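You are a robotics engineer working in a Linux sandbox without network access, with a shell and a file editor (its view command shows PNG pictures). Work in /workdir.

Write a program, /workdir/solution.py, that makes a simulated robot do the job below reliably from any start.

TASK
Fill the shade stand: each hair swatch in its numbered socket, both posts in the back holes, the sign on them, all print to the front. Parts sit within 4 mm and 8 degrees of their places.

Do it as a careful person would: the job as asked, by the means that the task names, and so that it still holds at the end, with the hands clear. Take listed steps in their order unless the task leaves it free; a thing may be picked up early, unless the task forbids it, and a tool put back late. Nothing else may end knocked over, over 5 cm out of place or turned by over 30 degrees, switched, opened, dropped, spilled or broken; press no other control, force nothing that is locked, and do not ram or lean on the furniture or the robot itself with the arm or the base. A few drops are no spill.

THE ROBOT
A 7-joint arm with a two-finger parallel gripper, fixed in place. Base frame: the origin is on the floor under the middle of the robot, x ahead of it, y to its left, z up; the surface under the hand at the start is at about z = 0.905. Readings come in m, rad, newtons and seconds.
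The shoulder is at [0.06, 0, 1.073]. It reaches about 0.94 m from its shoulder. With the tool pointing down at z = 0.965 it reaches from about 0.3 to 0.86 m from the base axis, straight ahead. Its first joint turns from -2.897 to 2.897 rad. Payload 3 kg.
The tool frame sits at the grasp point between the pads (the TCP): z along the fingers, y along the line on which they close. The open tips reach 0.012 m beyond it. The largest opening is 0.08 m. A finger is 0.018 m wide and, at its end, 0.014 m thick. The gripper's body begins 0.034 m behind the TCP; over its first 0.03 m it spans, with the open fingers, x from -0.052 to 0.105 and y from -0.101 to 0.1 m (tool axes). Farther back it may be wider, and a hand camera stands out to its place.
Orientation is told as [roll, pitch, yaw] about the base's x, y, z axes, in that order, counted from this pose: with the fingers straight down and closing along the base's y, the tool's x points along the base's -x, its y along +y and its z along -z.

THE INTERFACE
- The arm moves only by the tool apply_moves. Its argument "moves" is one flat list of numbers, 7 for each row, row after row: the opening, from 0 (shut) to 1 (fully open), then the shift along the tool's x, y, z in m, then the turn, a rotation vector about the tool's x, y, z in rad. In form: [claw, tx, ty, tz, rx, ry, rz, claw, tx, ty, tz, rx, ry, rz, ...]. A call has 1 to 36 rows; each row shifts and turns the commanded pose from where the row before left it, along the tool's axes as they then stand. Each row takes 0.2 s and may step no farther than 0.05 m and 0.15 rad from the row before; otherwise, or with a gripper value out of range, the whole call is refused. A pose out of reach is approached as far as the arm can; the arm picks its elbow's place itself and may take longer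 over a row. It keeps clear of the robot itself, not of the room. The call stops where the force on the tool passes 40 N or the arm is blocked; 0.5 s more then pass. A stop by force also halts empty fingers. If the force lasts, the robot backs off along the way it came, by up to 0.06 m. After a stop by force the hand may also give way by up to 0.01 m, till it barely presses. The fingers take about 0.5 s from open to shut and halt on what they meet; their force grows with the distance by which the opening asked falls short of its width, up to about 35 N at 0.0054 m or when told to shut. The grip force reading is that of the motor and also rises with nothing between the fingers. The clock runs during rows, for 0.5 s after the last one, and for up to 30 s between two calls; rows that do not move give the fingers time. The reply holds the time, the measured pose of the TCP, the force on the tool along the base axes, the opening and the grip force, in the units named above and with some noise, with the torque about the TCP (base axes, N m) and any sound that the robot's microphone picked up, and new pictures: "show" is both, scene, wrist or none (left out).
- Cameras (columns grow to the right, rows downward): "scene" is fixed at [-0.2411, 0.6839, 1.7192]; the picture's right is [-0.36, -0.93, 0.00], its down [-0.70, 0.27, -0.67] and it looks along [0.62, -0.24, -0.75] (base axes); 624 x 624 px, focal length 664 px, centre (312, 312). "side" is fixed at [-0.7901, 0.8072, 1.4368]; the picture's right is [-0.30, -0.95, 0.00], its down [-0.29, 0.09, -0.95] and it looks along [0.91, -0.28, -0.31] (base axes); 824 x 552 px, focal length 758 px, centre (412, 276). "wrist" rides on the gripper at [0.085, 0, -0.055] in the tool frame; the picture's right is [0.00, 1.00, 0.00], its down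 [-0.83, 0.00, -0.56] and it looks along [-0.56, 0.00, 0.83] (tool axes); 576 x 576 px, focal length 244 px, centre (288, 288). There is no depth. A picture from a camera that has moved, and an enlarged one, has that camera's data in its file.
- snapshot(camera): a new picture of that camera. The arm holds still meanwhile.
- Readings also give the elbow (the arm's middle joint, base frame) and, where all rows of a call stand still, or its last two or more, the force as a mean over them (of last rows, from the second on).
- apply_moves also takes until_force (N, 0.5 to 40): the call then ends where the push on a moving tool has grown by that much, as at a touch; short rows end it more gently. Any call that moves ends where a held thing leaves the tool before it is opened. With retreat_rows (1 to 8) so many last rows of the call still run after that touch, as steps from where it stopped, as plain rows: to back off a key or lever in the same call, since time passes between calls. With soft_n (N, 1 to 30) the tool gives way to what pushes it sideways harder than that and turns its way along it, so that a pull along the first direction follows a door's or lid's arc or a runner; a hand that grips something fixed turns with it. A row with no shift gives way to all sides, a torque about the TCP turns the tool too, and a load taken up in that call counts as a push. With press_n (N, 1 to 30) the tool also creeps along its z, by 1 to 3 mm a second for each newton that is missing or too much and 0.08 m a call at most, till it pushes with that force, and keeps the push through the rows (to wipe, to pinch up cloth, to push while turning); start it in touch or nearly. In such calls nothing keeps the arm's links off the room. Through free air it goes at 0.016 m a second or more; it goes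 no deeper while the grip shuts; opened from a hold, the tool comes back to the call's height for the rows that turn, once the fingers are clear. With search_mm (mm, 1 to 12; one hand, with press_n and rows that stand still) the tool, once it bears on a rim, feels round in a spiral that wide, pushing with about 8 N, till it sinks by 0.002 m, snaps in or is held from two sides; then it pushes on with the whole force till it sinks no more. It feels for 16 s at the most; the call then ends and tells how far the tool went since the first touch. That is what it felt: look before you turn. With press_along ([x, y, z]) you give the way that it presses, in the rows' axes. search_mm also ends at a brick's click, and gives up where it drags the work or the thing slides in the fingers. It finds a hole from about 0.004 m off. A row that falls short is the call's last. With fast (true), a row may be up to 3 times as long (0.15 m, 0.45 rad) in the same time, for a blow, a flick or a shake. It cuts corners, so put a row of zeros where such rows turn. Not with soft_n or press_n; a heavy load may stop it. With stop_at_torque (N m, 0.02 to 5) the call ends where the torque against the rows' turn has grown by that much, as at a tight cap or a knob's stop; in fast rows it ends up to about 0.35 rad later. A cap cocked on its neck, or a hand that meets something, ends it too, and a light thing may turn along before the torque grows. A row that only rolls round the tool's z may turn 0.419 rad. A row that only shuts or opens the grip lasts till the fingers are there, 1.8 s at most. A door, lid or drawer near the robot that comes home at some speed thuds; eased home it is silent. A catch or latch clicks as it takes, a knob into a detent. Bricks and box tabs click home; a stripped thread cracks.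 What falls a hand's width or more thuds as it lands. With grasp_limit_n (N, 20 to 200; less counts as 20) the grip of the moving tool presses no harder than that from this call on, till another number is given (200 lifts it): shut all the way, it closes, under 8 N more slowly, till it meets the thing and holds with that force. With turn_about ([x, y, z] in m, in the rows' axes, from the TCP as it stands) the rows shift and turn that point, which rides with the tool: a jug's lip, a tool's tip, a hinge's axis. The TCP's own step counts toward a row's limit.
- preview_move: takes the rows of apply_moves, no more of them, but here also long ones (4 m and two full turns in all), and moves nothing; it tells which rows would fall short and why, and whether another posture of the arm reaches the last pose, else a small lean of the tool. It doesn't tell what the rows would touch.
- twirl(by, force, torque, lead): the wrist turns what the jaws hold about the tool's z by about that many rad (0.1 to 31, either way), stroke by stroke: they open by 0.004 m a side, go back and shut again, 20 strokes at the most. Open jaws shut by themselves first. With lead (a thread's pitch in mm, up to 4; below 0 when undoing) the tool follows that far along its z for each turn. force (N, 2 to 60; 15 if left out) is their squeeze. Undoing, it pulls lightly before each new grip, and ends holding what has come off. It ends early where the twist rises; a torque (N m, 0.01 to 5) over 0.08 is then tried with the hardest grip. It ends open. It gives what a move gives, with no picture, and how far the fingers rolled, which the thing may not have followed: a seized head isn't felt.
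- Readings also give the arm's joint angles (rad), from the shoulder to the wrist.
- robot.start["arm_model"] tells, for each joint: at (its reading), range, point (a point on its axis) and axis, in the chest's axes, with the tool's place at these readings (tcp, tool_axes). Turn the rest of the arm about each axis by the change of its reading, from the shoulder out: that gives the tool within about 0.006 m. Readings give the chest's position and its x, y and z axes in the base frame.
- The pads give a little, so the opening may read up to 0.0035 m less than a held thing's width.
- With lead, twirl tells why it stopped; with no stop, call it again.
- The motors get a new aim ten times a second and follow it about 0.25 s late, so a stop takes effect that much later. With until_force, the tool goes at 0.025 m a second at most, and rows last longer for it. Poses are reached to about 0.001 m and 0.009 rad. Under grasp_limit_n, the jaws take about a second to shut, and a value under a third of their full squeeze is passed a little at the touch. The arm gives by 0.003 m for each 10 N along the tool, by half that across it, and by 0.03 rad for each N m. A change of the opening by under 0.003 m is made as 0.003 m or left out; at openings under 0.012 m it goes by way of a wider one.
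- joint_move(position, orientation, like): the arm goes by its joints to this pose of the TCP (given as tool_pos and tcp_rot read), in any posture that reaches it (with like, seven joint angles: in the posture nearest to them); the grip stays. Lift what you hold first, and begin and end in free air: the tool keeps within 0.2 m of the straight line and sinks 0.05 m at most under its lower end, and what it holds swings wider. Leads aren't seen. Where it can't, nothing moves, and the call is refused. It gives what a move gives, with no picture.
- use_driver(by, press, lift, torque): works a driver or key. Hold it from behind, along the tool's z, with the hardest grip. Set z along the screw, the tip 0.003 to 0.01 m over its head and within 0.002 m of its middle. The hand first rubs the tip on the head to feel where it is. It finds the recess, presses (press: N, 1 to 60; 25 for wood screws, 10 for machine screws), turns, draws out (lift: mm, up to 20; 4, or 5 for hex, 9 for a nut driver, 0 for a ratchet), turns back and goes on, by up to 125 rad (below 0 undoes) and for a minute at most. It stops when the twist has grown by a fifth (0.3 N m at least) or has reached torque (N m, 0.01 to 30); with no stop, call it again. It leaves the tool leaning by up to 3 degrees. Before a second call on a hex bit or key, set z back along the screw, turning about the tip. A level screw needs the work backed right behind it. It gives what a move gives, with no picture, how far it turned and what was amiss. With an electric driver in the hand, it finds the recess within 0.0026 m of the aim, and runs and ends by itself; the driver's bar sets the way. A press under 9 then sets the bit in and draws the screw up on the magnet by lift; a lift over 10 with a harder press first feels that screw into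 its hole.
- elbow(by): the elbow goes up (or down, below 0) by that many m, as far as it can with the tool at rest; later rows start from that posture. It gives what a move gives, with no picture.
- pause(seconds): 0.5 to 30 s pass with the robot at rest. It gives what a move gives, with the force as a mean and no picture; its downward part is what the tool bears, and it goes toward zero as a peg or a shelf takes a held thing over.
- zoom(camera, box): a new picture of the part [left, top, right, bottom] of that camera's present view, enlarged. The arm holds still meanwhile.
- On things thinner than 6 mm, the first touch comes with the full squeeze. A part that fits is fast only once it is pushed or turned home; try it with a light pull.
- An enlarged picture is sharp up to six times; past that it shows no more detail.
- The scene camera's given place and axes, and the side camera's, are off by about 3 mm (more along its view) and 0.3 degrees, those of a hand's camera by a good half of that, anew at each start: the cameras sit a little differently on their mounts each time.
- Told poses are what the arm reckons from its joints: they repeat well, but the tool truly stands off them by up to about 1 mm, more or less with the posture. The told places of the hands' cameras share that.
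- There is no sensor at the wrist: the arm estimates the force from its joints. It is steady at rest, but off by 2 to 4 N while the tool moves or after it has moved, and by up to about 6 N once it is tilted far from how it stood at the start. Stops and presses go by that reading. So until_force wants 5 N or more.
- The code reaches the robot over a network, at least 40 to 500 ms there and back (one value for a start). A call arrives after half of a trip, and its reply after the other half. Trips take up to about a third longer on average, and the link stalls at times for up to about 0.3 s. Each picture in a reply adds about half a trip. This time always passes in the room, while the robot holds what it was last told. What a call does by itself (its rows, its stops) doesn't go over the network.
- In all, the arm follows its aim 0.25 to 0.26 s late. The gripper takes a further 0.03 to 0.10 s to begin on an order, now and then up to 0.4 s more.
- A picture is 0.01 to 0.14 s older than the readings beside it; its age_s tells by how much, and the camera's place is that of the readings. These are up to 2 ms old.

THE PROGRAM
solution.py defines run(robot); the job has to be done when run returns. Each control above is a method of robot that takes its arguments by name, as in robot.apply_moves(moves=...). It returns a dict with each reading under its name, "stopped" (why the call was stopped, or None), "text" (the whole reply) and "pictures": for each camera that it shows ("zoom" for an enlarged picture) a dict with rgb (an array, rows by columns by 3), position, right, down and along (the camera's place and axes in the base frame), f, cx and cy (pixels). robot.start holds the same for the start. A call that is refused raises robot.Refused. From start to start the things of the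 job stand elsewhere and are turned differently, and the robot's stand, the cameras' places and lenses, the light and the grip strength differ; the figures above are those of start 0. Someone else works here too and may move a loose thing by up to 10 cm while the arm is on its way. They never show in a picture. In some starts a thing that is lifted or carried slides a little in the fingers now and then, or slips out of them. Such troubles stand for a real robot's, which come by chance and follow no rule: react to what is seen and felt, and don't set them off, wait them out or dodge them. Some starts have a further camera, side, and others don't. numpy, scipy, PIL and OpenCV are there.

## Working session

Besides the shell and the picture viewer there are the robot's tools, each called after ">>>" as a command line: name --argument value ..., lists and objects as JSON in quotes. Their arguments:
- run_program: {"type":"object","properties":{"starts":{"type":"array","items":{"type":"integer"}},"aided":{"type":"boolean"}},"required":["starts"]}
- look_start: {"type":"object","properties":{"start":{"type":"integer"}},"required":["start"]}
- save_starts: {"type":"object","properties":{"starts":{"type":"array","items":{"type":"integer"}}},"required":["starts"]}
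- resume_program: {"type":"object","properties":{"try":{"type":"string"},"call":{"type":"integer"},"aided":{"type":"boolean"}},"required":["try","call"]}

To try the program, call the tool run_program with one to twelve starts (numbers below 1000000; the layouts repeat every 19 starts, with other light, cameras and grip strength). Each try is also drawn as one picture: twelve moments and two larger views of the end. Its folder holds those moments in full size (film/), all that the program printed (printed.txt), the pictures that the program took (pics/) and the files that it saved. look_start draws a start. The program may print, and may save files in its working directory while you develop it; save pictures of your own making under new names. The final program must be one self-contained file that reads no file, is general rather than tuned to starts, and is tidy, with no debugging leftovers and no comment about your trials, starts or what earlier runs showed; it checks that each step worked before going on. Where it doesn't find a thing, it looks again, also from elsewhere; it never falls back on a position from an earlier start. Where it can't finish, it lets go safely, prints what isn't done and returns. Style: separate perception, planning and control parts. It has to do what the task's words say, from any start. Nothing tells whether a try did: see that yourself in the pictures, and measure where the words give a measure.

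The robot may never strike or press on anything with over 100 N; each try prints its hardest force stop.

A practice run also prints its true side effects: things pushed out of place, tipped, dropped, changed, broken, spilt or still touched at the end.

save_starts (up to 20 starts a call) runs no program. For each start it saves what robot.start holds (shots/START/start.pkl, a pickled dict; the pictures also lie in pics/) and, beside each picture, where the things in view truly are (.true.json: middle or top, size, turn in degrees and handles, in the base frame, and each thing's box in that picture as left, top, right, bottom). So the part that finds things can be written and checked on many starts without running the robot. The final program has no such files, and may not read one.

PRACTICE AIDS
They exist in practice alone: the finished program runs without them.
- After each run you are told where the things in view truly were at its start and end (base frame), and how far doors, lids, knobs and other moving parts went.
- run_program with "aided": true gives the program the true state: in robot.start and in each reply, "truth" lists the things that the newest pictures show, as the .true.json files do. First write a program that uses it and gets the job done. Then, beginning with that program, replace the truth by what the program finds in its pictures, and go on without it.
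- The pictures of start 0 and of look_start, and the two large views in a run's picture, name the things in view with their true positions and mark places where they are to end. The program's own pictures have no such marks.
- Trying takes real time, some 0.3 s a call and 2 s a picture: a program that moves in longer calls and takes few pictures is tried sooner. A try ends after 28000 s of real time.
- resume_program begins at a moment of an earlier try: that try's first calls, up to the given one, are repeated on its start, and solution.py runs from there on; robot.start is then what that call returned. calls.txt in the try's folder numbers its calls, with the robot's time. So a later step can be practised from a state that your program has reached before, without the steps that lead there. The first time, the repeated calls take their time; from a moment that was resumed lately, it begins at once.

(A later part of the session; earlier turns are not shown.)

```bash
cd /workdir; cat src/c_perception.py src/d_search.py src/e_print.py
```

```text
# ======================================================================================
# Perception
# ======================================================================================

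EDGE_CONTRAST = {"dark": (-1 / 3, -1 / 3, -1 / 3), "white": (0, 0.3, 0.7), "wood": (1, 0, -1)}


class Camera:
    """What is learnt about one camera: how it sits on its mount, and its colour cast."""

    def __init__(self):
        self.offset = np.eye(4)
        self.white = None


class View:
    """One picture, with the place of its camera and the things that may hide others in it."""

    def __init__(self, picture, camera, hand=None):
        self.rgb = np.asarray(picture["rgb"], np.float32)
        self.f, self.middle = picture["f"], np.array([picture["cx"], picture["cy"]])
        self.size = np.array(self.rgb.shape[1::-1])
        axes = np.column_stack([picture[key] for key in ("right", "down", "along")])
        self.told = frame(*Rotation.from_matrix(axes).as_matrix().T, picture["position"])
        self.camera, self.hand = camera, hand
        self.maps = {}

    @property
    def pose(self):
        return self.told @ self.camera.offset

    @property
    def eye(self):
        return self.pose[:3, 3]

    def from_elsewhere(self, told):
        other = copy.copy(self)
        other.told = told
        return other

    def project(self, points):
        where = self.pose
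        local = (points - where[:3, 3]) @ where[:3, :3]
        return self.middle + self.f * local[..., :2] / np.maximum(local[..., 2:], 1e-3)

    def contains(self, pixels, margin=0.0):
        return ((pixels > margin) & (pixels < self.size - margin)).all(-1)

    def hidden(self, points, blockers=()):
        """Which points lie behind the hand or behind one of the placed shapes."""
        out = np.zeros(points.shape[:-1], bool)
        for shape, where in ([self.hand] if self.hand else []) + list(blockers):
            back = inverse(where)
            starts, eye = apply(back, points), apply(back, self.eye)
            for box in shape.boxes:
                if box.distance(eye) > 4 * MM:
                    out |= box.crossed(starts, eye, 0.5 * MM)
        return out

    def blended(self, points, tones, blockers):
        """Which points have, right behind them, another thing of their own material."""
        out = np.zeros(len(points), bool)
        beyond = points + unit(points - self.eye) * 0.3
        for shape, where in blockers:
            alike = [box for box in shape.boxes + shape.labels if box.tone in tones]
            for box in alike:
                back = inverse(where)
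                out |= (tones == box.tone) & box.crossed(apply(back, points), apply(back, beyond), 0.5 * MM)
        return out


def sample(image, pixels):
    """The image's values at these pixel places (..., 2)."""
    flat = pixels.reshape(-1, 2).astype(np.float32) - 0.5
    flat = np.concatenate([flat, np.zeros((-len(flat) % 1000, 2), np.float32)]).reshape(-1, 1000, 2)
    values = cv2.remap(image, flat, None, cv2.INTER_LINEAR, borderMode=cv2.BORDER_REPLICATE)
    count = pixels.size // 2
    return values.reshape(-1, *image.shape[2:])[:count].reshape(pixels.shape[:-1] + image.shape[2:])


class Edges:
    """The pieces of a shape's outline that a view should show, and where it does show them."""

    def __init__(self, view, shape, where, reach, blockers=()):
        self.view = view
        eye = apply(inverse(where), view.eye)
        shown, points, outward = (part[0] for part in shape.outline(eye[None]))
        shown = shown & shape.sharp
        for end in (-1, 0, 1):
            beside = points + end * shape.half + outward * 1.0 * MM
            beyond = beside + unit(beside - eye) * 0.3
            for box in shape.boxes:
                shown &= ~box.crossed(beside + unit(eye - beside) * 0.5 * MM, eye, -0.2 * MM)
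                shown &= ~box.crossed(beside, beyond, -0.2 * MM) | (shape.tone != box.tone)
            world = apply(where, beside)
            shown &= view.contains(view.project(world), 3) & ~view.hidden(world, blockers)
            shown &= ~view.blended(world, shape.tone, blockers)
        self.points, self.outward = points[shown], outward[shown]
        self.expected = int(shown.sum())
        self.pixels, self.normals = np.zeros((2, self.expected, 2))
        self.scale, self.weights = np.ones(self.expected), np.zeros(self.expected)
        if self.expected:
            self.measure(where, shape.half[shown], outward[shown], shape.tone[shown], reach)

    def measure(self, where, half, outward, tones, reach):
        view = self.view
        world = apply(where, self.points)
        centre = view.project(world)
        along = view.project(apply(where, self.points + half)) - centre
        normals = unit(along[:, ::-1] * (1, -1))
        out = view.project(apply(where, self.points + outward * MM)) - centre
        normals *= np.sign((normals * out).sum(-1, keepdims=True))
        self.scale = view.f / ((world - view.eye) @ view.pose[:3, 2])
        limit = np.maximum(reach * self.scale, 1.5)
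        steps = np.arange(-np.ceil(limit.max()) - 5, np.ceil(limit.max()) + 5.1, 0.5)
        spread = np.linspace(-1, 1, 13)
        pixels = (centre[:, None, None] + steps[:, None, None] * normals[:, None, None]
                  + spread[:, None] * along[:, None, None])
        profile = sample(view.rgb, pixels).mean(2)
        blur = 2 * np.clip(np.median(limit) / 8, 0.9, 2.0)
        fall = -gaussian_filter1d(profile, blur, axis=1, order=1) * blur * 2.5
        strength = np.linalg.norm(fall, axis=-1) / np.sqrt(3)
        for tone, mix in EDGE_CONTRAST.items():
            strength[tones == tone] = fall[tones == tone] @ mix
        peak = (strength >= np.roll(strength, 1, 1)) & (strength > np.roll(strength, -1, 1))
        nearness = np.clip(1 - 0.6 * (steps / limit[:, None]) ** 2, 0, 1)
        merit = np.sqrt(np.maximum(strength, 0)) * nearness * peak * (np.abs(steps) <= limit[:, None])
        best = np.clip(merit.argmax(1), 1, len(steps) - 2)
        rows = np.arange(len(best))
        before, top, after = (strength[rows, best + k] for k in (-1, 0, 1))
        offset = steps[best] + 0.25 * (after - before) / np.maximum(2 * top - before - after, 1e-6)
        floor = 1.5 + 0.025 * profile[rows, best].mean(-1)
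        self.weights = np.clip((top / floor - 1) / 5, 0, 1) * (merit[rows, best] > 0)
        self.weights *= np.clip(np.linalg.norm(along, axis=1) / 6, 0.3, 1)
        self.pixels = centre + np.where(self.weights > 0, offset, 0)[:, None] * normals
        self.normals = normals

    def misfit(self, where):
        """How far each piece lies from its edge in the picture, in metres at the thing."""
        error = self.view.project(apply(where, self.points)) - self.pixels
        return (error * self.normals).sum(-1) / self.scale

    def residuals(self, where, reach):
        """Misfits in units of their noise, levelled off for pieces that found a wrong edge."""
        noise = np.hypot(0.35 / self.scale, 0.1 * MM)
        knee = np.maximum(1.5 * noise, reach / 4)
        ratio = self.misfit(where) / knee
        share = min(1, 12 / max(self.expected, 1))  # the pieces of one view have errors in common
        return np.sign(ratio) * np.sqrt(share * self.weights * np.log1p(ratio ** 2)) * knee / noise

    def matched(self, where):
        near = np.abs(self.misfit(where)) < np.hypot(0.8 / self.scale, 0.35 * MM)
        return near & (self.weights > 0.1)


# A pose with the share of its outline that the pictures show: in all, and in its least shown direction.
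Match = collections.namedtuple("Match", "pose share weakest")


def match_of(edge_sets, where):
    ways = np.concatenate([edges.outward for edges in edge_sets])
    found = ways[np.concatenate([edges.matched(where) for edges in edge_sets])]
    slack = 0.3 * np.eye(3)
    shares = np.linalg.eigvals(np.linalg.solve(ways.T @ ways + slack, found.T @ found + slack))
    return Match(where, len(found) / max(len(ways), 10), min(shares.real.min(), len(found) / 10))


def fit(shape, start, views, spread, reaches, blockers=(), about=None):
    """Fits the shape's outline to the views; returns the match.

    `spread` tells how far the pose may differ from `start` (mm and degrees, in the frame
    `about`), `reaches` how far from the outline each round looks for edges (mm).
    """
    about = start @ pose(shape.centre) if about is None else about
    spread = np.array(spread) * np.repeat([MM, DEG], 3)
    free, local = spread > 0, inverse(about) @ start

    def place(values):
        step = np.zeros(6)
        step[free] = values * spread[free]
        return about @ pose(step[:3], step[3:]) @ local

    def residuals(values):
        where = place(values)
        return np.concatenate([edges.residuals(where, reach) for edges in edge_sets] + [values])

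    values = np.zeros(free.sum())
    for reach in np.array(reaches) * MM:
        edge_sets = [Edges(view, shape, place(values), reach, blockers) for view in views]
        values = least_squares(residuals, values, max_nfev=15).x
    edge_sets = [Edges(view, shape, place(values), 1.5 * MM, blockers) for view in views]
    return match_of(edge_sets, place(values))


def calibrate(camera, views, stand, blockers, reaches, stand_known=False):
    """Finds how the camera sits on its mount, together with the stand's pose, from its outline."""
    spread = np.array([4, 4, 6, 6, 6, 6, 20, 20, 1, 50]) * MM
    spread[6:] *= not stand_known

    def place(values):
        step = values * spread
        camera.offset = pose(step[:3], step[3:6])
        return stand @ pose(step[6:9], step[9] * Z)

    def residuals(values):
        where = place(values)
        return np.concatenate([edges.residuals(where, reach) for edges in edge_sets] + [values])

    values = np.zeros(10)
    for reach in np.array(reaches) * MM:
        where = place(values)
        edge_sets = [Edges(view, STAND, where, reach, blockers) for view in views]
        values = least_squares(residuals, values, max_nfev=20).x
    return match_of(edge_sets, place(values))


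def colour_features(view):
    """Brightness, redness and yellowness of each pixel, free of exposure and colour cast."""
    if "features" not in view.maps:
        smooth = cv2.GaussianBlur(view.rgb, (0, 0), 1.0)
        grey = smooth.mean(-1)
        if view.camera.white is None:
            low, high = np.percentile(grey, (55, 95))
            pale = (grey > low) & (grey < high) & (smooth.min(-1) > 0.65 * smooth.max(-1))
            view.camera.white = np.median(smooth[pale] / grey[pale, None], 0)
        red, green, blue = np.moveaxis(smooth / view.camera.white, -1, 0)
        total = red + green + blue + 15
        view.maps["features"] = (grey / np.percentile(grey, 75), (red - green) / total,
                                 ((red + green) / 2 - blue) / total)
    return view.maps["features"]


def ramp(values, zero, one):
    return np.clip((values - zero) / (one - zero), 0, 1)


def tone_map(view, tone):
    """How much each pixel looks like that material, from 0 to 1."""
    if tone not in view.maps:
        bright, red, yellow = colour_features(view)
        if tone == "dark":
            out = ramp(bright, 0.55, 0.35) * ramp(np.hypot(red, yellow), 0.12, 0.07)
        elif tone == "wood":
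            out = (ramp(yellow, 0.04, 0.075) * ramp(yellow, 0.21, 0.16) * ramp(bright, 0.15, 0.3)
                   * ramp(np.abs(red - 0.47 * yellow), 0.04, 0.02))
        elif tone == "white":
            out = ramp(bright, 0.3, 0.6)
        view.maps[tone] = out.astype(np.float32)
    return view.maps[tone]


def read_tone(view, tone, points):
    """How much these points look like that material, and whether they are in sight."""
    if "sight" not in view.maps:
        view.maps["sight"] = sight = np.ones(view.rgb.shape[:2], np.float32)
        for box in view.hand[0].boxes if view.hand else ():
            surface = apply(view.hand[1], box.surface(12 * MM))
            surface = surface[(surface - view.eye) @ view.pose[:3, 2] > 25 * MM]
            if len(surface):
                cv2.fillConvexPoly(sight, cv2.convexHull(view.project(surface).astype(np.int32)), 0)
    pixels = view.project(points)
    seen = sample(view.maps["sight"], pixels) * view.contains(pixels)
    return np.array([sample(tone_map(view, tone), pixels) * seen, seen])


class Silhouette:
    """Scores many poses of a shape at once: its material inside the outline, and not outside."""

    def __init__(self, shape, views, pitch, halo):
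        self.shape, self.views, self.halo = shape, views, halo
        self.inside = []
        for box in shape.boxes:
            counts = np.maximum(np.round(2 * box.half / pitch), 1)
            ticks = [(np.arange(n) + 0.5) / n * 2 - 1 for n in counts]
            ticks[2] = [1.0] if shape.labels else ticks[2]
            points = box.centre + np.stack(np.meshgrid(*ticks), -1).reshape(-1, 3) * box.half
            self.inside.append((box.tone, points))

    def fill(self, candidates, view):
        """The shares of each candidate that look right, and that are in sight."""
        total = np.concatenate([read_tone(view, tone, apply(candidates, points))
                                for tone, points in self.inside], -1).mean(-1)
        if self.shape.labels:
            labels = apply(candidates, np.array([label.centre for label in self.shape.labels]))
            facing = (unit(labels[:, 0] - view.eye) * candidates[:, :3, 1]).sum(-1) > 0.1
            total[0] *= 1 + 0.5 * facing * read_tone(view, "white", labels)[0].mean(1)
        return total

    def spill(self, candidates, view):
        eyes = np.einsum("nji,nj->ni", candidates[:, :3, :3], view.eye - candidates[:, :3, 3])
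        shown, points, outward = self.shape.outline(eyes)
        shown &= ~self.shape.printed
        beside = points + outward * self.halo
        for box in self.shape.boxes:
            shown &= ~box.crossed(eyes[:, None], 2 * beside - eyes[:, None])
        world = apply(candidates, beside)
        values = np.zeros(shown.shape)
        for tone in {box.tone for box in self.shape.boxes}:
            pieces = self.shape.tone == tone
            values[:, pieces] = read_tone(view, tone, world[:, pieces])[0]
        return (values * shown).sum(1) / np.maximum(shown.sum(1), 1)

    def score(self, candidates, quick=False):
        totals = np.zeros((2, len(candidates)))
        for start in range(0, len(candidates), 4000):
            part = slice(start, start + 4000)
            for view in self.views:
                totals[:, part] += self.fill(candidates[part], view)
                if not quick:
                    totals[0, part] -= self.spill(candidates[part], view)
        return totals[0] / (totals[1] + 0.3)


def distinct(shape, candidates, scores, count, apart):
    """The best candidates whose corners lie apart from those of all better ones."""
    corners = apply(candidates, shape.corners[::3])
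    scores, chosen = scores.copy(), []
    while len(chosen) < count and np.isfinite(scores.max()):
        chosen.append(scores.argmax())
        scores[np.linalg.norm(corners - corners[chosen[-1]], axis=-1).max(1) < apart] = -np.inf
    return chosen


def climb(score, shape, seeds, shift, turn, rounds=7, brood=40):
    """Improves each seed by ever smaller random steps, with these spreads along the base axes."""
    random = np.random.default_rng(0)
    seeds, rows = seeds.copy(), np.arange(len(seeds))
    for size in 0.72 ** np.arange(rounds):
        steps = random.normal(size=(brood, 6)) * np.r_[shift, turn] * size
        steps[0] = 0
        centres = apply(seeds, shape.centre[None])
        tries = np.repeat(seeds[:, None], brood, 1)
        tries[..., :3, 3] -= centres
        tries = poses(steps[:, :3], steps[:, 3:]) @ tries
        tries[..., :3, 3] += centres
        scores = score(tries.reshape(-1, 4, 4)).reshape(len(seeds), brood)
        seeds, best = tries[rows, scores.argmax(1)], scores.max(1)
    return seeds, best


def find_standing(shape, views, centre, span, count, front=None):
    """Likely poses of a shape that stands on the counter within `span` of `centre`, best first.

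    A shape that looks the same from behind is turned to face within a right angle of `front`.
    """
    ticks = np.arange(-span, span, 10 * MM)
    spots = np.stack(np.meshgrid(centre[0] + ticks, centre[1] + ticks, [centre[2]]), -1).reshape(-1, 3)
    like, seen = sum(read_tone(view, shape.boxes[0].tone, spots + Z * shape.centre[2]) for view in views)
    spots = spots[like > 0.25 * (seen + 0.3)]
    if not len(spots):
        return []
    yaws = np.arange(-180, 180, 7.5) * DEG if front is None else front + np.arange(-90, 90, 7.5) * DEG
    candidates = poses(np.repeat(spots, len(yaws), 0), np.tile(yaws, len(spots))[:, None] * Z)
    rough = Silhouette(shape, views, 45 * MM, 12 * MM)
    candidates = candidates[np.argsort(-rough.score(candidates, quick=True))[:12000]]
    seeds = candidates[distinct(shape, candidates, rough.score(candidates), 12 * count, 25 * MM)]
    fine = Silhouette(shape, views, 20 * MM, 5 * MM)
    seeds, scores = climb(fine.score, shape, seeds, (8 * MM, 8 * MM, 0), (0, 0, 4 * DEG))
    return [seeds[i] for i in distinct(shape, seeds, scores, count, 25 * MM) if scores[i] > 0.15]


def face_picture(view, where, across, up, size, pitch=0.25 * MM):
    """The grey picture of a flat patch around the origin of `where`, seen square on."""
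    columns, rows = (np.arange(-length / 2, length / 2, pitch) for length in size)
    points = columns[None, :, None] * across - rows[:, None, None] * up
    return sample(view.rgb, view.project(apply(where, points))).mean(-1)


def front_picture(view, kind, where):
    face = kind.face
    return face_picture(view, where @ pose(face.centre), X, Z, 2 * face.half[::2])


def bears_print(picture):
    low, high = np.percentile(cv2.GaussianBlur(picture, (0, 0), 1.5), (4, 96))
    return high - low > 0.4 * high + 10


def glyph(picture, dark):
    """The print in a picture as a unit vector that is free of its place, size and contrast."""
    ink = cv2.GaussianBlur(picture, (0, 0), 1.0) * (-1 if dark else 1)
    ground, full = np.percentile(ink, (35, 97))
    ink = ramp(ink, ground + 0.25 * (full - ground), full).astype(np.float32)
    moments = cv2.moments(ink)
    centre = np.array([moments["m10"], moments["m01"]]) / moments["m00"]
    spread = np.sqrt(np.array([moments["mu20"], moments["mu02"]]) / moments["m00"])
    ticks = np.linspace(-2.3, 2.3, 32)
    even = sample(ink, np.stack(np.meshgrid(ticks, ticks), -1) * spread + centre + 0.5)
    even = cv2.GaussianBlur(even, (0, 0), 1.0).ravel()
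    return unit(even - even.mean())


def socket_numerals(views, stand):
    """The numeral in front of each socket of the stand, from the view most nearly above it."""
    numerals = []
    for spot in NUMERALS:
        where = stand @ pose(spot)
        view = min(views, key=lambda view: np.linalg.norm(view.eye - where[:3, 3]))
        numerals.append(glyph(face_picture(view, where, X, Y, (22 * MM, 15 * MM)), dark=False))
    return numerals


def match_numbers(fronts, numerals):
    """For each picture of a clip's front, the socket whose numeral is printed on it."""
    likeness = np.array([glyph(front, dark=True) for front in fronts]) @ np.array(numerals).T
    clips, sockets = linear_sum_assignment(-likeness)
    return {clip: (socket, likeness[clip, socket]) for clip, socket in zip(clips, sockets)}
```

```bash
cd /workdir; cat src/h_plan.py src/m_arm.py src/n_scout.py src/p_job.py
```

```text
# ======================================================================================
# Planning
# ======================================================================================

TOOL_DOWN = pose(turn=np.pi * Y)
SHOULDER = np.array([0.06, 0, 1.073])
ROLL_MIDDLE, ROLL_FREEDOM = -45 * DEG, 145 * DEG
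STEEPEST_LEAN = 56 * DEG
FULL_OPENING = 0.08


def upright_tool(position, yaw, pitch=0.0):
    """The tool pointing down with its camera on the side opposite to the heading `yaw`."""
    return pose(position, yaw * Z) @ TOOL_DOWN @ pose(turn=pitch * Y)


def lean_of(tool):
    return np.arccos(np.clip(-tool[2, 2], -1, 1))


def bearing_of(tool):
    flange = tool[:3, 3] - 0.207 * tool[:3, 2] - SHOULDER
    return np.arctan2(flange[1], flange[0])


def roll_of(tool):
    """About how far the last joint stands from the middle of its range."""
    turn = tool @ TOOL_DOWN
    heading = np.arctan2(turn[1, 0] - turn[0, 1], turn[0, 0] + turn[1, 1])
    return wrapped(bearing_of(tool) - heading - ROLL_MIDDLE)


def within_reach(tool):
    axis = tool[:3, 2]
    inward = SHOULDER - (tool[:3, 3] - 0.207 * axis)
    stretch = np.linalg.norm(inward - 0.088 * unit(inward - axis * (inward @ axis)))
    return 0.21 < stretch < 0.702 and lean_of(tool) < STEEPEST_LEAN and abs(roll_of(tool)) < ROLL_FREEDOM


def between(start, end, share):
    turned = start @ pose(turn=share * turn_of(inverse(start) @ end))
    return moved(turned, share * (end - start)[:3, 3])


def subdivide(waypoints, shift, turn):
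    """The path through the waypoints in steps no longer than these."""
    path = [waypoints[0]]
    for start, end in itertools.pairwise(waypoints):
        distance, angle = gap(start, end)
        count = int(np.ceil(max(distance / shift, angle / turn) - 1e-6))
        path += [between(start, end, (step + 1) / count) for step in range(count)]
    return path


def halfway(start, end):
    """The pose between the two for which the last joint takes the way that its range allows."""
    turn = bearing_of(end) - roll_of(end) - bearing_of(start) + roll_of(start)
    first, second = start.copy(), end.copy()
    first[:3, :3] = pose(turn=turn / 2 * Z)[:3, :3] @ start[:3, :3]
    second[:3, :3] = pose(turn=-turn / 2 * Z)[:3, :3] @ end[:3, :3]
    return between(first, second, 0.5)


def clearance(load, tool, solid):
    """The gap between the solid and the shapes that ride with the tool."""
    return Solid([(shape, tool @ where) for shape, where in load]).clearance(solid)


def bare_hand(opening):
    return [(hand_shape(opening), np.eye(4))]


def route(start, goal, load, solid, margin):
    """The lowest way up, across and down that keeps the margin; None if it is out of reach."""
    for height in min(start[2, 3], goal[2, 3]) + np.arange(0, 0.3, 0.008):
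        up, over = (moved(end, Z * max(height - end[2, 3], 0)) for end in (start, goal))
        if not all(within_reach(end) for end in (up, over) if end[2, 3] > start[2, 3] + MM):
            return None
        across = [up, halfway(up, over), over]
        if all(clearance(load, tool, solid) >= margin for tool in across) and all(
                clearance(load, tool, solid) >= margin for tool in subdivide(across, 15 * MM, 0.1)):
            return across + [goal]
    return None


def viewing_poses(eye, target, heading, mount, opening, solid):
    """Poses of the tool that show the target from near the eye, the most fitting first."""
    inward = unit((SHOULDER - eye) * (1, 1, 0))
    options = itertools.product((0, 30, 60, 100, 150), (0, 30, 70), (0, -45, 45, -90, 90, -135, 135, 180),
                                (0, -12, 12, -24, 24, -36))
    for nearer, higher, turn, pitch in sorted(
            options, key=lambda o: o[0] / 15 + o[1] / 20 + abs(o[2]) / 40 + abs(o[3]) / 12):
        tool = upright_tool((0, 0, 0), heading + turn * DEG, pitch * DEG)
        tool = moved(tool, eye + (nearer * inward + higher * Z) * MM - apply(tool, mount[:3, 3]))
        right, down, ahead = apply(inverse(tool @ mount), target)
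        in_sight = abs(right) < 0.7 * ahead and -0.9 * ahead < down < 0.12 * ahead
        if in_sight and within_reach(tool) and clearance(bare_hand(opening), tool, solid) > 25 * MM:
            yield tool


class Grip:
    """A way to hold a part: its pose in the tool frame, its width, and how unhandy that is.

    `tip` is the move over one of its bottom edges that the closing fingers give the part.
    """

    def __init__(self, held, width, cost=0.0, tip=np.eye(4)):
        self.held, self.width, self.cost, self.tip = held, width, cost, tip

    def tool_for(self, where):
        return where @ inverse(self.held)

    def taking(self, where):
        return self.tool_for(where @ self.tip)


@functools.cache
def grips_of(kind):
    grips = []
    for (rank, height), (turn, width), pitch, back, tip in itertools.product(
            enumerate(kind.heights), kind.widths.items(), range(-30, 136, 5), (0, 4, 7, 10), kind.tips):
        spot = apply(pose(turn=turn * Z), np.array([-kind.lead, 0, height]))
        tool = upright_tool(spot, turn, -pitch * DEG) @ pose(-back * MM * Z)
        edge = pose(-np.sign(tip) * width / 2 * Y)
        cost = (abs(pitch) / 10 + 1.5 * rank + back / 2 + abs(tip) / (12 * DEG)
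                + 6 * (abs(np.sin(turn)) > 0.5) + 3 * (turn == 0))
        grips.append(Grip(inverse(tool), width, cost, edge @ pose(turn=tip * X) @ inverse(edge)))
    return grips


def free_opening(tool, width, own, solid, margin):
    """An opening with which the hand is clear of the part `own` and of all else, or None."""
    for play in np.array([24, 16, 10, 6, 34, 44, 56]) * MM:
        hand = bare_hand(min(width + play, FULL_OPENING))
        if clearance(hand, tool, solid) >= margin and clearance(hand, tool, own) >= min(play / 4, 4 * MM):
            return min(width + play, FULL_OPENING)
    return None


class Goal:
    """A pose to set a part down in, and how deep it sinks into its mate on the way there."""

    def __init__(self, where, depth, final=False):
        self.pose, self.depth, self.final = where, depth, final


def goal_ranks(scene, part):
    """Lists of goals for the part, the most wanted list first."""
    yield [Goal(part.place @ same, part.kind.depth, final=True) for same in part.kind.alike]


def carrying_route(part, grip, start, goal, solid, margin):
    """The way from the tool pose `start` to the goal, or None if the part cannot be put there."""
    put = grip.tool_for(goal.pose)
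    if not within_reach(put) or clearance(bare_hand(grip.width + 6 * MM), put, solid) < margin:
        return None
    return route(start, put, bare_hand(grip.width) + [(part.shape, grip.held)], solid, 12 * MM)


def approach_of(tool):
    """Where the last stretch to a grip begins: above it, in the plane between the fingers."""
    return moved(tool, 35 * MM * unit(Z - tool[:3, 1] * tool[2, 1]))


def transfers(scene, part):
    """Grips with which the part can be taken and brought to a goal, the best first."""
    solid, own = scene.solid(but=part), Solid([(part.shape, part.pose)])
    takes = [(grip, grip.taking(part.pose)) for grip in grips_of(part.kind)]
    takes = sorted(((grip, take) for grip, take in takes if within_reach(take)),
                   key=lambda pair: pair[0].cost + abs(roll_of(pair[1])) / (90 * DEG))
    for goals in goal_ranks(scene, part):
        for margin in np.array([7, 3, 1]) * MM:
            for grip, take in takes:
                opening = free_opening(take, grip.width, own, solid, margin)
                if not opening or not within_reach(moved(approach_of(take), 15 * MM * Z)):
                    continue
                ways = ((goal, carrying_route(part, grip, take, goal, solid, margin)) for goal in goals)
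                goal, way = next((pair for pair in ways if pair[1]), (None, None))
                if way:
                    yield grip, opening, goal, way


# ======================================================================================
# Control
# ======================================================================================

CRUISE, CARRY, CREEP = 40 * MM, 20 * MM, 4 * MM  # path per row


class Setback(Exception):
    """A step did not work."""


class Arm:
    """Moves the tool to poses in the base frame and keeps the latest readings."""

    def __init__(self, robot):
        self.robot, self.reading = robot, robot.start
        self.opening = min(self.width, FULL_OPENING)

    @property
    def tool(self):
        turn = Rotation.from_euler("xyz", self.reading["tcp_rot"]).as_rotvec()
        return pose(self.reading["tool_pos"], turn) @ TOOL_DOWN

    @property
    def width(self):
        return self.reading["width"]

    def rows(self, path):
        steps = [inverse(start) @ end for start, end in itertools.pairwise(path)]
        return np.ravel([[self.opening / FULL_OPENING, *step[:3, 3], *turn_of(step)] for step in steps]).tolist()

    def send(self, path, **guard):
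        self.reading = self.robot.apply_moves(moves=self.rows(path), **guard)
        return self.reading["stopped"]

    def can_follow(self, waypoints):
        path = subdivide([self.tool] + list(waypoints), 0.25, 0.8)
        return len(path) < 2 or "would fall short" not in self.robot.preview_move(moves=self.rows(path))

    def follow(self, waypoints, step=CRUISE, **guard):
        """Goes through the waypoints; tells whether it got to the last one."""
        path = subdivide([self.tool] + list(waypoints), step, 0.04 + 2.4 * step)
        for first in range(0, len(path) - 1, 36):
            part = path[first:first + 37]
            stopped = self.send(part, **guard)
            distance, angle = gap(self.tool, part[-1])
            if stopped or distance > 5 * MM or angle > 0.05:
                return False
        return True

    def set_opening(self, opening):
        self.opening = opening
        self.send([self.tool] * 2)

    def press_down(self, force, **search):
        self.send([self.tool] * 11, press_n=force, press_along=(-Z @ self.tool[:3, :3]).tolist(), **search)


class Eyes:
    """Takes pictures and turns them into views."""

    def __init__(self, robot, arm):
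        self.robot, self.arm = robot, arm
        self.cameras = {name: Camera() for name in robot.start["pictures"]}
        self.first = {name: View(picture, self.cameras[name])
                      for name, picture in robot.start["pictures"].items()}
        self.mount = inverse(arm.tool) @ self.first["wrist"].told
        for view in self.first.values():
            colour_features(view)

    def look(self, at=None, margin=15, name="wrist"):
        """A new view; with points `at`, one that is enlarged to just show them."""
        whole = self.first[name]
        if at is None:
            picture = self.robot.snapshot(camera=name)["pictures"][name]
        else:
            if name == "wrist":
                whole = whole.from_elsewhere(self.arm.tool @ self.mount)
            picture = self.robot.zoom(camera=name, box=zoom_box(whole, at, margin))["pictures"]["zoom"]
        view = View(picture, self.cameras[name])
        tool = view.told @ inverse(self.mount) if name == "wrist" else self.arm.tool
        view.hand = (hand_shape(self.arm.width), tool)
        return view


def zoom_box(view, points, margin):
    pixels = np.clip(view.project(points), 0, view.size)
    low, high = pixels.min(0) - margin, pixels.max(0) + margin
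    size = view.size * np.clip(((high - low) / view.size).max(), 1 / 6, 1)
    corner = np.clip((low + high - size) / 2, 0, view.size - size)
    return [int(round(value)) for value in (*corner, *(corner + size))]


class Scout:
    """Carries the hand's camera about and keeps the scene up to date."""

    def __init__(self, arm, eyes, scene):
        self.arm, self.eyes, self.scene = arm, eyes, scene

    def go(self, goal, margin=20 * MM):
        """Takes the empty hand to the pose, over everything; tells whether that was possible."""
        hand = bare_hand(max(self.arm.opening, self.arm.width))
        way = route(self.arm.tool, goal, hand, self.scene.solid(), margin)
        if not way or not self.arm.can_follow(way):
            return False
        if not self.arm.follow(way):
            raise Setback("the empty hand was stopped on its way")
        return True

    def view(self, where, eye, heading, shape=None, margin=15, target=(0, 0, 0)):
        """A view from about `eye`, given with the heading in the frame `where`, filled by the shape."""
        target = apply(where, np.array(target) * MM if shape is None else shape.centre)
        options = viewing_poses(apply(where, np.array(eye) * MM), target, yaw_of(where) + heading * DEG,
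                                self.eyes.mount, self.arm.opening, self.scene.solid())
        if not any(self.go(tool) for tool in itertools.islice(options, 12)):
            raise Setback("no place to look from is in reach")
        return self.eyes.look(shape and apply(where, shape.corners), margin)

    def sweep(self, width, forward):
        return [self.view(self.scene.stand, (x, -forward, 370), 90, target=(x, -forward, 0))
                for x in (-width, 0, width)]

    def survey(self):
        """Finds the stand, the holders and all parts, and gives each part its place."""
        scene = self.scene
        numerals = self.find_stand()
        fronts = {}
        for width, forward in ((250, 110), (380, 60), (150, 170)):
            views = self.sweep(width, forward)
            for guess in find_standing(HOLDER, views, scene.stand[:3, 3], 0.7, 6, yaw_of(scene.stand)):
                if len(fronts) < len(SOCKETS) and scene.has_room_for(HOLDER, guess):
                    fronts.update(self.read_holder(guess))
            if not scene.of_kind(SIGN):
                self.find_sign(views, scene.stand, 0.6)
            if len(fronts) == len(SOCKETS) and scene.of_kind(SIGN):
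                break
        scene.surveyed = True
        swatches = list(fronts)
        for index, (socket, likeness) in match_numbers(list(fronts.values()), numerals).items():
            swatches[index].name = f"swatch {socket + 1}"
            swatches[index].place = scene.stand @ pose(SOCKETS[socket])
            swatches[index].order = socket
        posts = sorted(scene.of_kind(POST), key=lambda post: (inverse(scene.stand) @ post.pose)[0, 3])
        for post, hole, side in zip(posts, POST_HOLES, ("left", "right")):
            post.name, post.place, post.order = f"{side} post", scene.stand @ pose(hole), 20
        for sign in scene.of_kind(SIGN):
            sign.place, sign.order = scene.stand @ pose(SIGN_SEAT), 30
        scene.parts.sort(key=lambda part: part.order)

    def find_stand(self):
        """Finds the stand and calibrates the hand's camera on it; returns the sockets' numerals."""
        scene, views = self.scene, [self.eyes.first["scene"], self.eyes.first["wrist"]]
        home = self.arm.tool
        for swing in (0, 30, -25):
            if swing:
                self.arm.follow([pose(turn=swing * DEG * Z) @ home])
                views = [self.eyes.look(name=name) for name in self.eyes.cameras]
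            for scene.stand in find_standing(STAND, views, TABLE_Z * Z, 0.9, 2):
                above = self.view(scene.stand, (0, -110, 370), 90, STAND, 60)
                scene.stand, share, _ = fit(STAND, scene.stand, [above], (15, 15, 3, 0, 0, 3), (16, 10, 5, 3))
                if share < 0.3:
                    continue
                close = [self.view(scene.stand, eye, heading, STAND) for eye, heading in (
                    ((-80, -70, 260), 90), ((80, -70, 260), 90), ((0, -170, 250), 90), ((150, -20, 235), 180),
                    ((30, -10, 235), 180), ((50, 50, 260), 225))]
                scene.stand, share, _ = calibrate(self.eyes.cameras["wrist"], close, scene.stand, [], (6, 4, 2, 1, 1))
                if share > 0.6:
                    return socket_numerals(close[:2], scene.stand)
        raise Setback("the stand was not found")

    def measure_holder(self, guess):
        """The holder's exact pose, or None, and the views that show it."""
        views = [self.view(guess, eye, 90, HOLDER, 25) for eye in ((0, -60, 290), (0, -170, 232))]
        for reaches in ((12, 8, 4, 2), (3, 1)):
            filling = [(SWATCH.shape, guess @ pose(slot)) for slot in SLOTS]
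            guess, share, _ = fit(HOLDER, guess, views, (10, 10, 0, 0, 0, 5), reaches, filling)
        return guess if share > 0.55 else None, views

    def read_holder(self, guess):
        """Enters a holder and what stands in it; returns the print on the front of each swatch."""
        holder, views = self.measure_holder(guess)
        if holder is None:
            return {}
        self.scene.holders.append(holder)
        fronts = {}
        for slot in SLOTS:
            for kind, enough in ((SWATCH, 0.5), (POST, 0.7)):
                where, share, _ = fit(kind.shape, holder @ pose(slot), views, (1, 1, 0.5, 0.5, 0.5, 1), (2, 1),
                                   [(HOLDER, holder)])
                if share > enough:
                    part = Part(kind, where)
                    self.scene.parts.append(part)
                    if kind is SWATCH:
                        fronts[part] = self.read_front(part, views[1])
                    break
        return fronts

    def read_front(self, part, view=None):
        """The print on the part; if its supposed front is blank, its pose is turned round."""
        for _ in range(2):
            view = view or self.view(part.pose, (0, -150, 230), 90, part.shape)
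            picture, view = front_picture(view, part.kind, part.pose), None
            if bears_print(picture):
                break
            part.pose = part.pose @ pose(turn=np.pi * Z)
        return picture

    def find_sign(self, views, near, span):
        scene = self.scene
        centre = np.r_[near[:2, 3], scene.stand[2, 3]]
        for guess in find_standing(SIGN.shape, views, centre, span, 4, yaw_of(scene.stand)):
            sign = Part(SIGN, guess)
            if scene.has_room_for(SIGN.shape, guess) and self.confirm(sign, 10):
                self.read_front(sign)
                scene.parts.append(sign)
                return

    def confirm(self, part, doubt=3):
        """Looks closely where the part should stand, and corrects its pose if it does."""
        eye = part.kind.eyes[0] / MM + part.shape.centre / MM
        heading = 90 if part.kind is SIGN else 180
        view = self.view(part.pose, eye, heading, part.shape)
        reaches = [doubt * 1.3, doubt * 0.7, 2, 1]
        where, share, _ = fit(part.shape, part.pose, [view], (doubt, doubt, 0.3, 0.5, 0.5, doubt), reaches,
                           self.scene.things(but=part))
        if share > 0.55:
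            part.pose = part.last_seen = where
        return share > 0.55

    def search(self, part):
        around = pose(np.r_[part.last_seen[:2, 3], self.scene.stand[2, 3]], yaw_of(self.scene.stand) * Z)
        for eye in ((0, -20, 300), (-110, -90, 260), (110, -90, 260), (0, 70, 280)):
            self.view(around, eye, 90)
        raise Setback("not found")


class Job:
    """Takes the parts one by one to their places."""

    def __init__(self, robot):
        self.arm = Arm(robot)
        self.eyes = Eyes(robot, self.arm)
        self.scene = Scene()
        self.scout = Scout(self.arm, self.eyes, self.scene)

    def run(self):
        self.scout.survey()
        self.arm.opening = 36 * MM
        for part in self.scene.parts:
            try:
                self.bring(part)
            except Setback as setback:
                print(f"{part.name}: {setback}")
                self.arm.set_opening(36 * MM)
                self.arm.follow([moved(self.arm.tool, 60 * MM * Z)])
                try:
                    self.scout.search(part)
                except Setback:
                    pass
        self.scout.view(self.scene.stand, (0, -200, 330), 90)
        print("not placed:", [part.name for part in self.scene.parts if not part.placed])

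    def bring(self, part):
        if not self.scout.confirm(part):
            raise Setback("it is not where it was")
        for grip, opening, goal, way in itertools.islice(transfers(self.scene, part), 10):
            self.arm.opening = opening
            take = grip.taking(part.pose)
            if self.scout.go(approach_of(take), 8 * MM):
                break
        else:
            raise Setback("no way to move it was found")
        grip = self.take(part, grip)
        self.carry(part, [way[0]], CARRY / 2)
        self.measure_in_hand(part, grip)
        above = moved(grip.tool_for(goal.pose), (goal.depth + 10 * MM) * Z)
        self.carry(part, way[1:-1], CARRY)
        self.measure_in_hand(part, grip)
        above = moved(grip.tool_for(goal.pose), (goal.depth + 10 * MM) * Z)
        self.carry(part, [above], CARRY / 2)
        self.insert(part, grip, goal)
        own = Solid([(part.shape, goal.pose)])
        self.arm.set_opening(free_opening(self.arm.tool, grip.width, own, self.scene.solid(but=part), 2 * MM) or grip.width + 6 * MM)
        part.pose, part.placed = goal.pose, goal.final
        self.arm.follow([approach_of(self.arm.tool)], CARRY / 2)

    def take(self, part, grip):
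        arm, take = self.arm, grip.taking(part.pose)
        if not arm.follow([take], 5 * MM, until_force=9):
            raise Setback("the fingers met something on their way down")
        arm.follow([take], CREEP)
        arm.set_opening(0)
        if not -4 * MM < arm.width - grip.width < 2 * MM:
            raise Setback("the fingers did not close on it")
        held = inverse(arm.tool) @ part.pose @ grip.tip
        part.pose = None
        return Grip(moved(held, (grip.held - held)[1, 3] * Y), grip.width)

    def carry(self, part, waypoints, step):
        arrived = self.arm.follow(waypoints, step)
        self.check_hold(part)
        if not arrived:
            raise Setback("the hand was stopped while carrying it")

    def check_hold(self, part):
        part.last_seen = self.arm.tool
        if self.arm.width < 5 * MM:
            raise Setback("it slipped out of the fingers")

    def measure_in_hand(self, part, grip):
        tool = self.arm.tool
        expected = tool @ grip.held
        corners = part.shape.corners
        view = self.eyes.look(apply(expected, corners), 25)
        where, share, _ = fit(part.shape, expected, [view], (0.6, 0.5, 0.6, 0.5, 0.6, 0.5), (1.5, 1),
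                           self.scene.things(but=part), about=tool)
        if share > 0.5:
            grip.held = inverse(tool) @ where

    def insert(self, part, grip, goal):
        arm = self.arm
        for attempt in range(3):
            self.measure_in_hand(part, grip)
            put = grip.tool_for(goal.pose)
            for height in (5, 2):
                arm.follow([moved(put, (goal.depth + height * MM) * Z)], CREEP / 2)
            arm.follow([moved(put, (goal.depth + 0.5 * MM) * Z), moved(put, -3 * MM * Z)], CREEP / 2, until_force=15)
            self.check_hold(part)
            if arm.tool[2, 3] - put[2, 3] > 3 * MM:
                arm.press_down(14)
            if arm.tool[2, 3] - put[2, 3] > 3 * MM:
                arm.press_down(14, search_mm=3)
                self.check_hold(part)
            self.measure_in_hand(part, grip)
            if (arm.tool @ grip.held)[2, 3] - goal.pose[2, 3] < 4 * MM:
                return
            self.carry(part, [moved(arm.tool, Z * (put[2, 3] + goal.depth + 10 * MM - arm.tool[2, 3]))], CREEP)
        raise Setback("it would not go in")


def run(robot):
    Job(robot).run()
```

```bash
cd /workdir; rm -f held.pkl; cat dev/lib.py dev/tl.py dev/k29.py dev/shots.py dev/ev.py; ls runs; df -h . | tail -1; nproc; free -g
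```

```text
import sys,pickle,glob,json,time
sys.path.insert(0,'/workdir/dev')
_src=''.join(open(f).read() for f in sorted(glob.glob('/workdir/src/[a-z]_*.py')))
open('/workdir/dev/_sol.py','w').write(_src)
from _sol import *
import _sol as S
from u import L,LP,save
from PIL import Image
np.set_printoptions(precision=3,suppress=True,linewidth=170)
def vortho(view,where,ax,ur,vr,res,grid=10,gamma=1.0,w=0):
    us=np.arange(ur[0],ur[1],res); vs=np.arange(vr[1],vr[0],-res)
    U,V=np.eye(3)[ax[0]],np.eye(3)[ax[1]]; W=np.eye(3)[3-ax[0]-ax[1]]
    P=(us[None,:,None]*U+vs[:,None,None]*V+w*W)*MM
    q=view.project(apply(where,P)).astype(np.float32)-0.5
    im=cv2.remap(view.rgb,q[...,0],q[...,1],cv2.INTER_CUBIC).clip(0,255)
    im=(255*(im/255.)**gamma).astype(np.uint8)
    if grid:
        for u in np.arange(np.ceil(ur[0]/grid)*grid,ur[1],grid):
            x=int(round((u-ur[0])/res)); im[::4,min(x,im.shape[1]-1)]=(0,255,255); cv2.putText(im,f'{u:.0f}',(x+2,12),0,0.35,(255,255,0))
        for v in np.arange(np.ceil(vr[0]/grid)*grid,vr[1],grid):
            y=int(round((vr[1]-v)/res)); im[min(y,im.shape[0]-1),::4]=(0,255,255); cv2.putText(im,f'{v:.0f}',(2,y-2),0,0.35,(255,255,0))
    return im
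def draw(view,items,k=1):
    im=cv2.resize(view.rgb.clip(0,255).astype(np.uint8),None,fx=k,fy=k,interpolation=cv2.INTER_CUBIC)
    for shape,where in items:
        eye=apply(inverse(where),view.eye); sh,pts,_=(p[0] for p in shape.outline(eye[None]))
        for p,h in zip(pts[sh],shape.half[sh]):
            a,b=(view.project(apply(where,np.array([p-h*.6,p+h*.6])))*k-0.5).clip(-5000,5000)*16
            cv2.line(im,tuple(int(x) for x in a),tuple(int(x) for x in b),(0,255,0),1,cv2.LINE_AA,4)
    return im
def grid(ims,cols,size=None):
    if size: ims=[cv2.resize(i,None,fx=size/max(i.shape),fy=size/max(i.shape),interpolation=cv2.INTER_AREA) for i in ims]
    h=max(i.shape[0] for i in ims); w=max(i.shape[1] for i in ims)
    out=np.zeros((h*((len(ims)+cols-1)//cols),w*cols,3),np.uint8)
    for n,i in enumerate(ims): out[n//cols*h:n//cols*h+i.shape[0],n%cols*w:n%cols*w+i.shape[1]]=i
    return out
def load_keep(f):
    k=pickle.load(open(f,'rb')); cam=Camera(); cam.offset=k['offset']; V={}
    for tag,val in k.items():
        if isinstance(val,tuple) and len(val)==6:
            rgb,f_,mid,told,tool,width=val
            v=View(dict(rgb=rgb,f=f_,cx=mid[0],cy=mid[1],right=told[:3,0],down=told[:3,1],along=told[:3,2],position=told[:3,3]),cam,(hand_shape(width),tool)); V[tag]=v
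    colour_features(V['top'])
    return k,V
def u8(v): return v.rgb.clip(0,255).astype(np.uint8)
import os
class Run:
    def __init__(s,d):
        if not d.startswith('/'): d=sorted(glob.glob(f'/workdir/runs/{d}'))[-1]
        s.d=d; s.log=pickle.load(open(d+'/log.pkl','rb')); s.cams={c:Camera() for c in s.log[0][2]['pictures']}
        fs=sorted(glob.glob(d+'/pics/*.png'),key=lambda f:(int(os.path.basename(f).split('_')[0]),f)); s.files={}
        for i,l in enumerate(s.log):
            for c in sorted(l[2]['pictures']):
                if fs: s.files[i,c]=fs.pop(0)
        s.mount=None; s.first={c:s.view(0,c) for c in s.cams}; s.mount=inverse(s.tool(0))@s.first['wrist'].told
        for v in s.first.values(): colour_features(v)
        s.shots=[i for i,l in enumerate(s.log) if l[0] in('zoom','snapshot')]
        s.stand=s.offset=None
        for l in s.log:
            for n in l[2]['notes']:
                if n[0]=='calibrate' and s.stand is None: s.offset,s.stand=n[2][:2]
    def calibrated(s): s.cams['wrist'].offset=s.offset; return s
    def reading(s,i):
        while 'tool_pos' not in s.log[i][2]: i-=1
        return s.log[i][2]
    def tool(s,i):
        r=s.reading(i); return pose(r['tool_pos'],Rotation.from_euler('xyz',r['tcp_rot']).as_rotvec())@TOOL_DOWN
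    def truth(s,i):
        while 'truth' not in s.log[i][2]: i-=1
        return s.log[i][2]['truth']
    def picture(s,i,key):
        p=dict(s.log[i][2]['pictures'][key]); p['rgb']=np.array(Image.open(s.files[i,key]).convert('RGB')); return p
    def view(s,i,key=None):
        name,kw,r=s.log[i]; cam=key or kw['camera']; key=key or list(r['pictures'])[0]
        v=View(s.picture(i,key),s.cams[cam])
        v.hand=(hand_shape(s.reading(i)['width']),v.told@inverse(s.mount) if cam=='wrist' and s.mount is not None else s.tool(i))
        return v
def tpose(t,z): return pose(t['centre'][:2]+[z],(0,0,t['yaw']*DEG))
def true_holders(T):
    T={t['name']:t for t in T}
    return [tpose(T[n],0.905)@pose((du,0.044,0)) for n,du in (('green hair swatch',0.022),('black hair swatch',-0.022))]
def g8(m): return np.repeat((m.clip(0,1)*255).astype(np.uint8)[...,None],3,-1)
def draw_edges(view,shape,where,blockers=(),k=1,crop=None,reach=1.5):
    e=Edges(view,shape,where,reach*MM,blockers); im=cv2.resize(u8(view),None,fx=k,fy=k,interpolation=cv2.INTER_CUBIC)
    if e.expected:
        ok=(np.abs(e.misfit(where))<np.hypot(0.8/e.scale,0.35*MM))&(e.weights>0.1)
        for p,q,o in zip(view.project(apply(where,e.points)),e.pixels,ok):
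            cv2.circle(im,tuple(int(x) for x in (p*k-0.5)*16),24,(0,255,0) if o else (255,0,0),-1,cv2.LINE_AA,4)
            if not o: cv2.circle(im,tuple(int(x) for x in (q*k-0.5)*16),16,(0,255,255),-1,cv2.LINE_AA,4)
    if crop is not None:
        p=view.project(apply(where,shape.corners))*k; a=np.maximum(p.min(0)-crop,0).astype(int); b=(p.max(0)+crop).astype(int); im=im[a[1]:b[1],a[0]:b[0]]
    return im
"""timeline of a run: tl.py RUN [from to]"""
from lib import *
def main():
    R=Run(sys.argv[1]); a,b=(int(x) for x in sys.argv[2:4]) if len(sys.argv)>2 else (0,10**6); st=R.stand if R.stand is not None else np.eye(4)
    for i,(name,kw,r) in enumerate(R.log):
        if not a<=i<=b: continue
        for n in r['notes']:
            if n[0]=='fit':
                D=inverse(n[2][0])@n[2][1]; print('      fit',n[1],(D[:3,3]/MM).round(1),(turn_of(D)/DEG).round(1),round(n[2][2],2),'at',(apply(inverse(st),n[2][1][:3,3])/MM).round(1))
            elif n[0]!='calibrate': print('     ',n)
        if name=='preview_move':
            if 'would fall short' in r: print(i,'preview',r['text'][:110])
            continue
        who='/'.join(w for w in r['who'] if w not in('send','follow','look','<genexpr>','<listcomp>','bring'))
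        if 'tool_pos' in r and name!='zoom':
            T=R.tool(i); ex={k:v for k,v in kw.items() if k not in('moves','press_along')}
            print(i,who,len(kw.get('moves',[]))//7,ex or '',(apply(inverse(st),T[:3,3])/MM).round(1),f"lean {lean_of(T)/DEG:.0f} w {r['width']*1000:.1f} F {np.linalg.norm(r['contact_force']):.0f}",(r['stopped'] or '')[:100])
        else: print(i,who,name)
if __name__=='__main__': main()
from lib import *
data=pickle.load(open('/workdir/glyphs.pkl','rb'))
def glyph(picture, dark, k=21, lo=0.3, bl=1.0):
    ink = cv2.GaussianBlur(picture, (0, 0), 1.0) * (-1 if dark else 1)
    ink = cv2.morphologyEx(ink, cv2.MORPH_TOPHAT, np.ones((k, k)))
    full = np.percentile(ink, 97)
    ink = ramp(ink, lo * full, hi*full).astype(np.float32)
    moments = cv2.moments(ink)
    centre = np.array([moments["m10"], moments["m01"]]) / moments["m00"]
    spread = np.sqrt(np.array([moments["mu20"], moments["mu02"]]) / moments["m00"])
    ticks = np.linspace(-2.3, 2.3, 32)
    even = sample(np.pad(ink,1), np.stack(np.meshgrid(ticks, ticks), -1) * spread + centre + 1.5)
    even = cv2.GaussianBlur(even, (0, 0), bl).ravel()
    return unit(even - even.mean())
for k,lo,hi,bl in itertools.product((25,35),(0.3,0.45),(1.0,),(0.7,1.0,1.5)):
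    B=[];Mg=[];P=[]
    for nums,fr in data:
        Lk=np.array([glyph(f,True,k,lo,bl) for f in fr])@np.array([glyph(n,False,45,lo,bl) for n in nums]).T; d=np.diag(Lk).copy(); M=Lk-2*np.eye(12)
        B+=list(d); Mg+=list(d-M.max(1)); P.append((d[:,None]+d[None]-Lk-Lk.T+2*np.eye(12)).min())
    print(k,lo,hi,bl,np.percentile(B,[0,5,50]).round(2),np.percentile(Mg,[0,5,50]).round(2),np.percentile(P,[0,50]).round(2))
"""shots.py RUN i j k ... : pictures with the fit that followed"""
from lib import *
R=Run(sys.argv[1]).calibrated(); ims=[]
for i in map(int,sys.argv[2:]):
    v=R.view(i); fits=[n for n in R.log[i+1][2]['notes'] if n[0]=='fit']; im=u8(v)
    if fits:
        W=fits[-1][2][1]; sh=fits[-1][2][3] if len(fits[-1][2])>3 else 'swatch'
        im=draw_edges(v,dict(swatch=SWATCH.shape,post=POST.shape,sign=SIGN.shape,holder=HOLDER,stand=STAND)[sh],W)
    cv2.putText(im,str(i),(5,25),0,0.8,(255,255,0),2); ims.append(im)
save('a.png',grid(ims,3 if len(ims)<=6 else 4,576 if len(ims)<=6 else 440))
"""ev.py RUNGLOB: stops other than insertion pushes, with the steps before"""
from lib import *
for d in sorted(glob.glob('/workdir/runs/'+sys.argv[1])):
    R=Run(d); st=R.stand
    for i,(name,kw,r) in enumerate(R.log):
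        if r.get('stopped') and not ('insert' in r['who'] and 'until_force' in kw):
            print(os.path.basename(d),i,r['stopped'][:150],{k:v for k,v in r.items() if k in('sound','heard','sounds')})
            for j in range(i-3,i+1):
                n,k,q=R.log[j]
                if n=='apply_moves': print('    ',j,'/'.join(q['who'][2:4]),len(k['moves'])//7,'t',round(q['time'],1),(apply(inverse(st),R.tool(j)[:3,3])/MM).round(0),f"lean {lean_of(R.tool(j))/DEG:.0f} w {q['width']*1000:.1f} gf {q['gripper_force']:.0f} F {np.linalg.norm(q['contact_force']):.0f}")
002_start6
003_start3
004_start3
005_start1
006_start1
006_start6
007_start0
007_start14
007_start2
007_start5
008_start6
009_start0
009_start1
009_start14
009_start2
009_start3
009_start4
009_start5
009_start6
009_start7
009_start8
010_start0
010_start10
010_start11
010_start12
010_start13
010_start2
010_start3
010_start4
010_start5
010_start9
/dev/vda        252G  2.8G   79G   4% /
2
               total        used        free      shared  buff/cache   available
Mem:               3           0           3           0           0           3
Swap:              0           0           0
```

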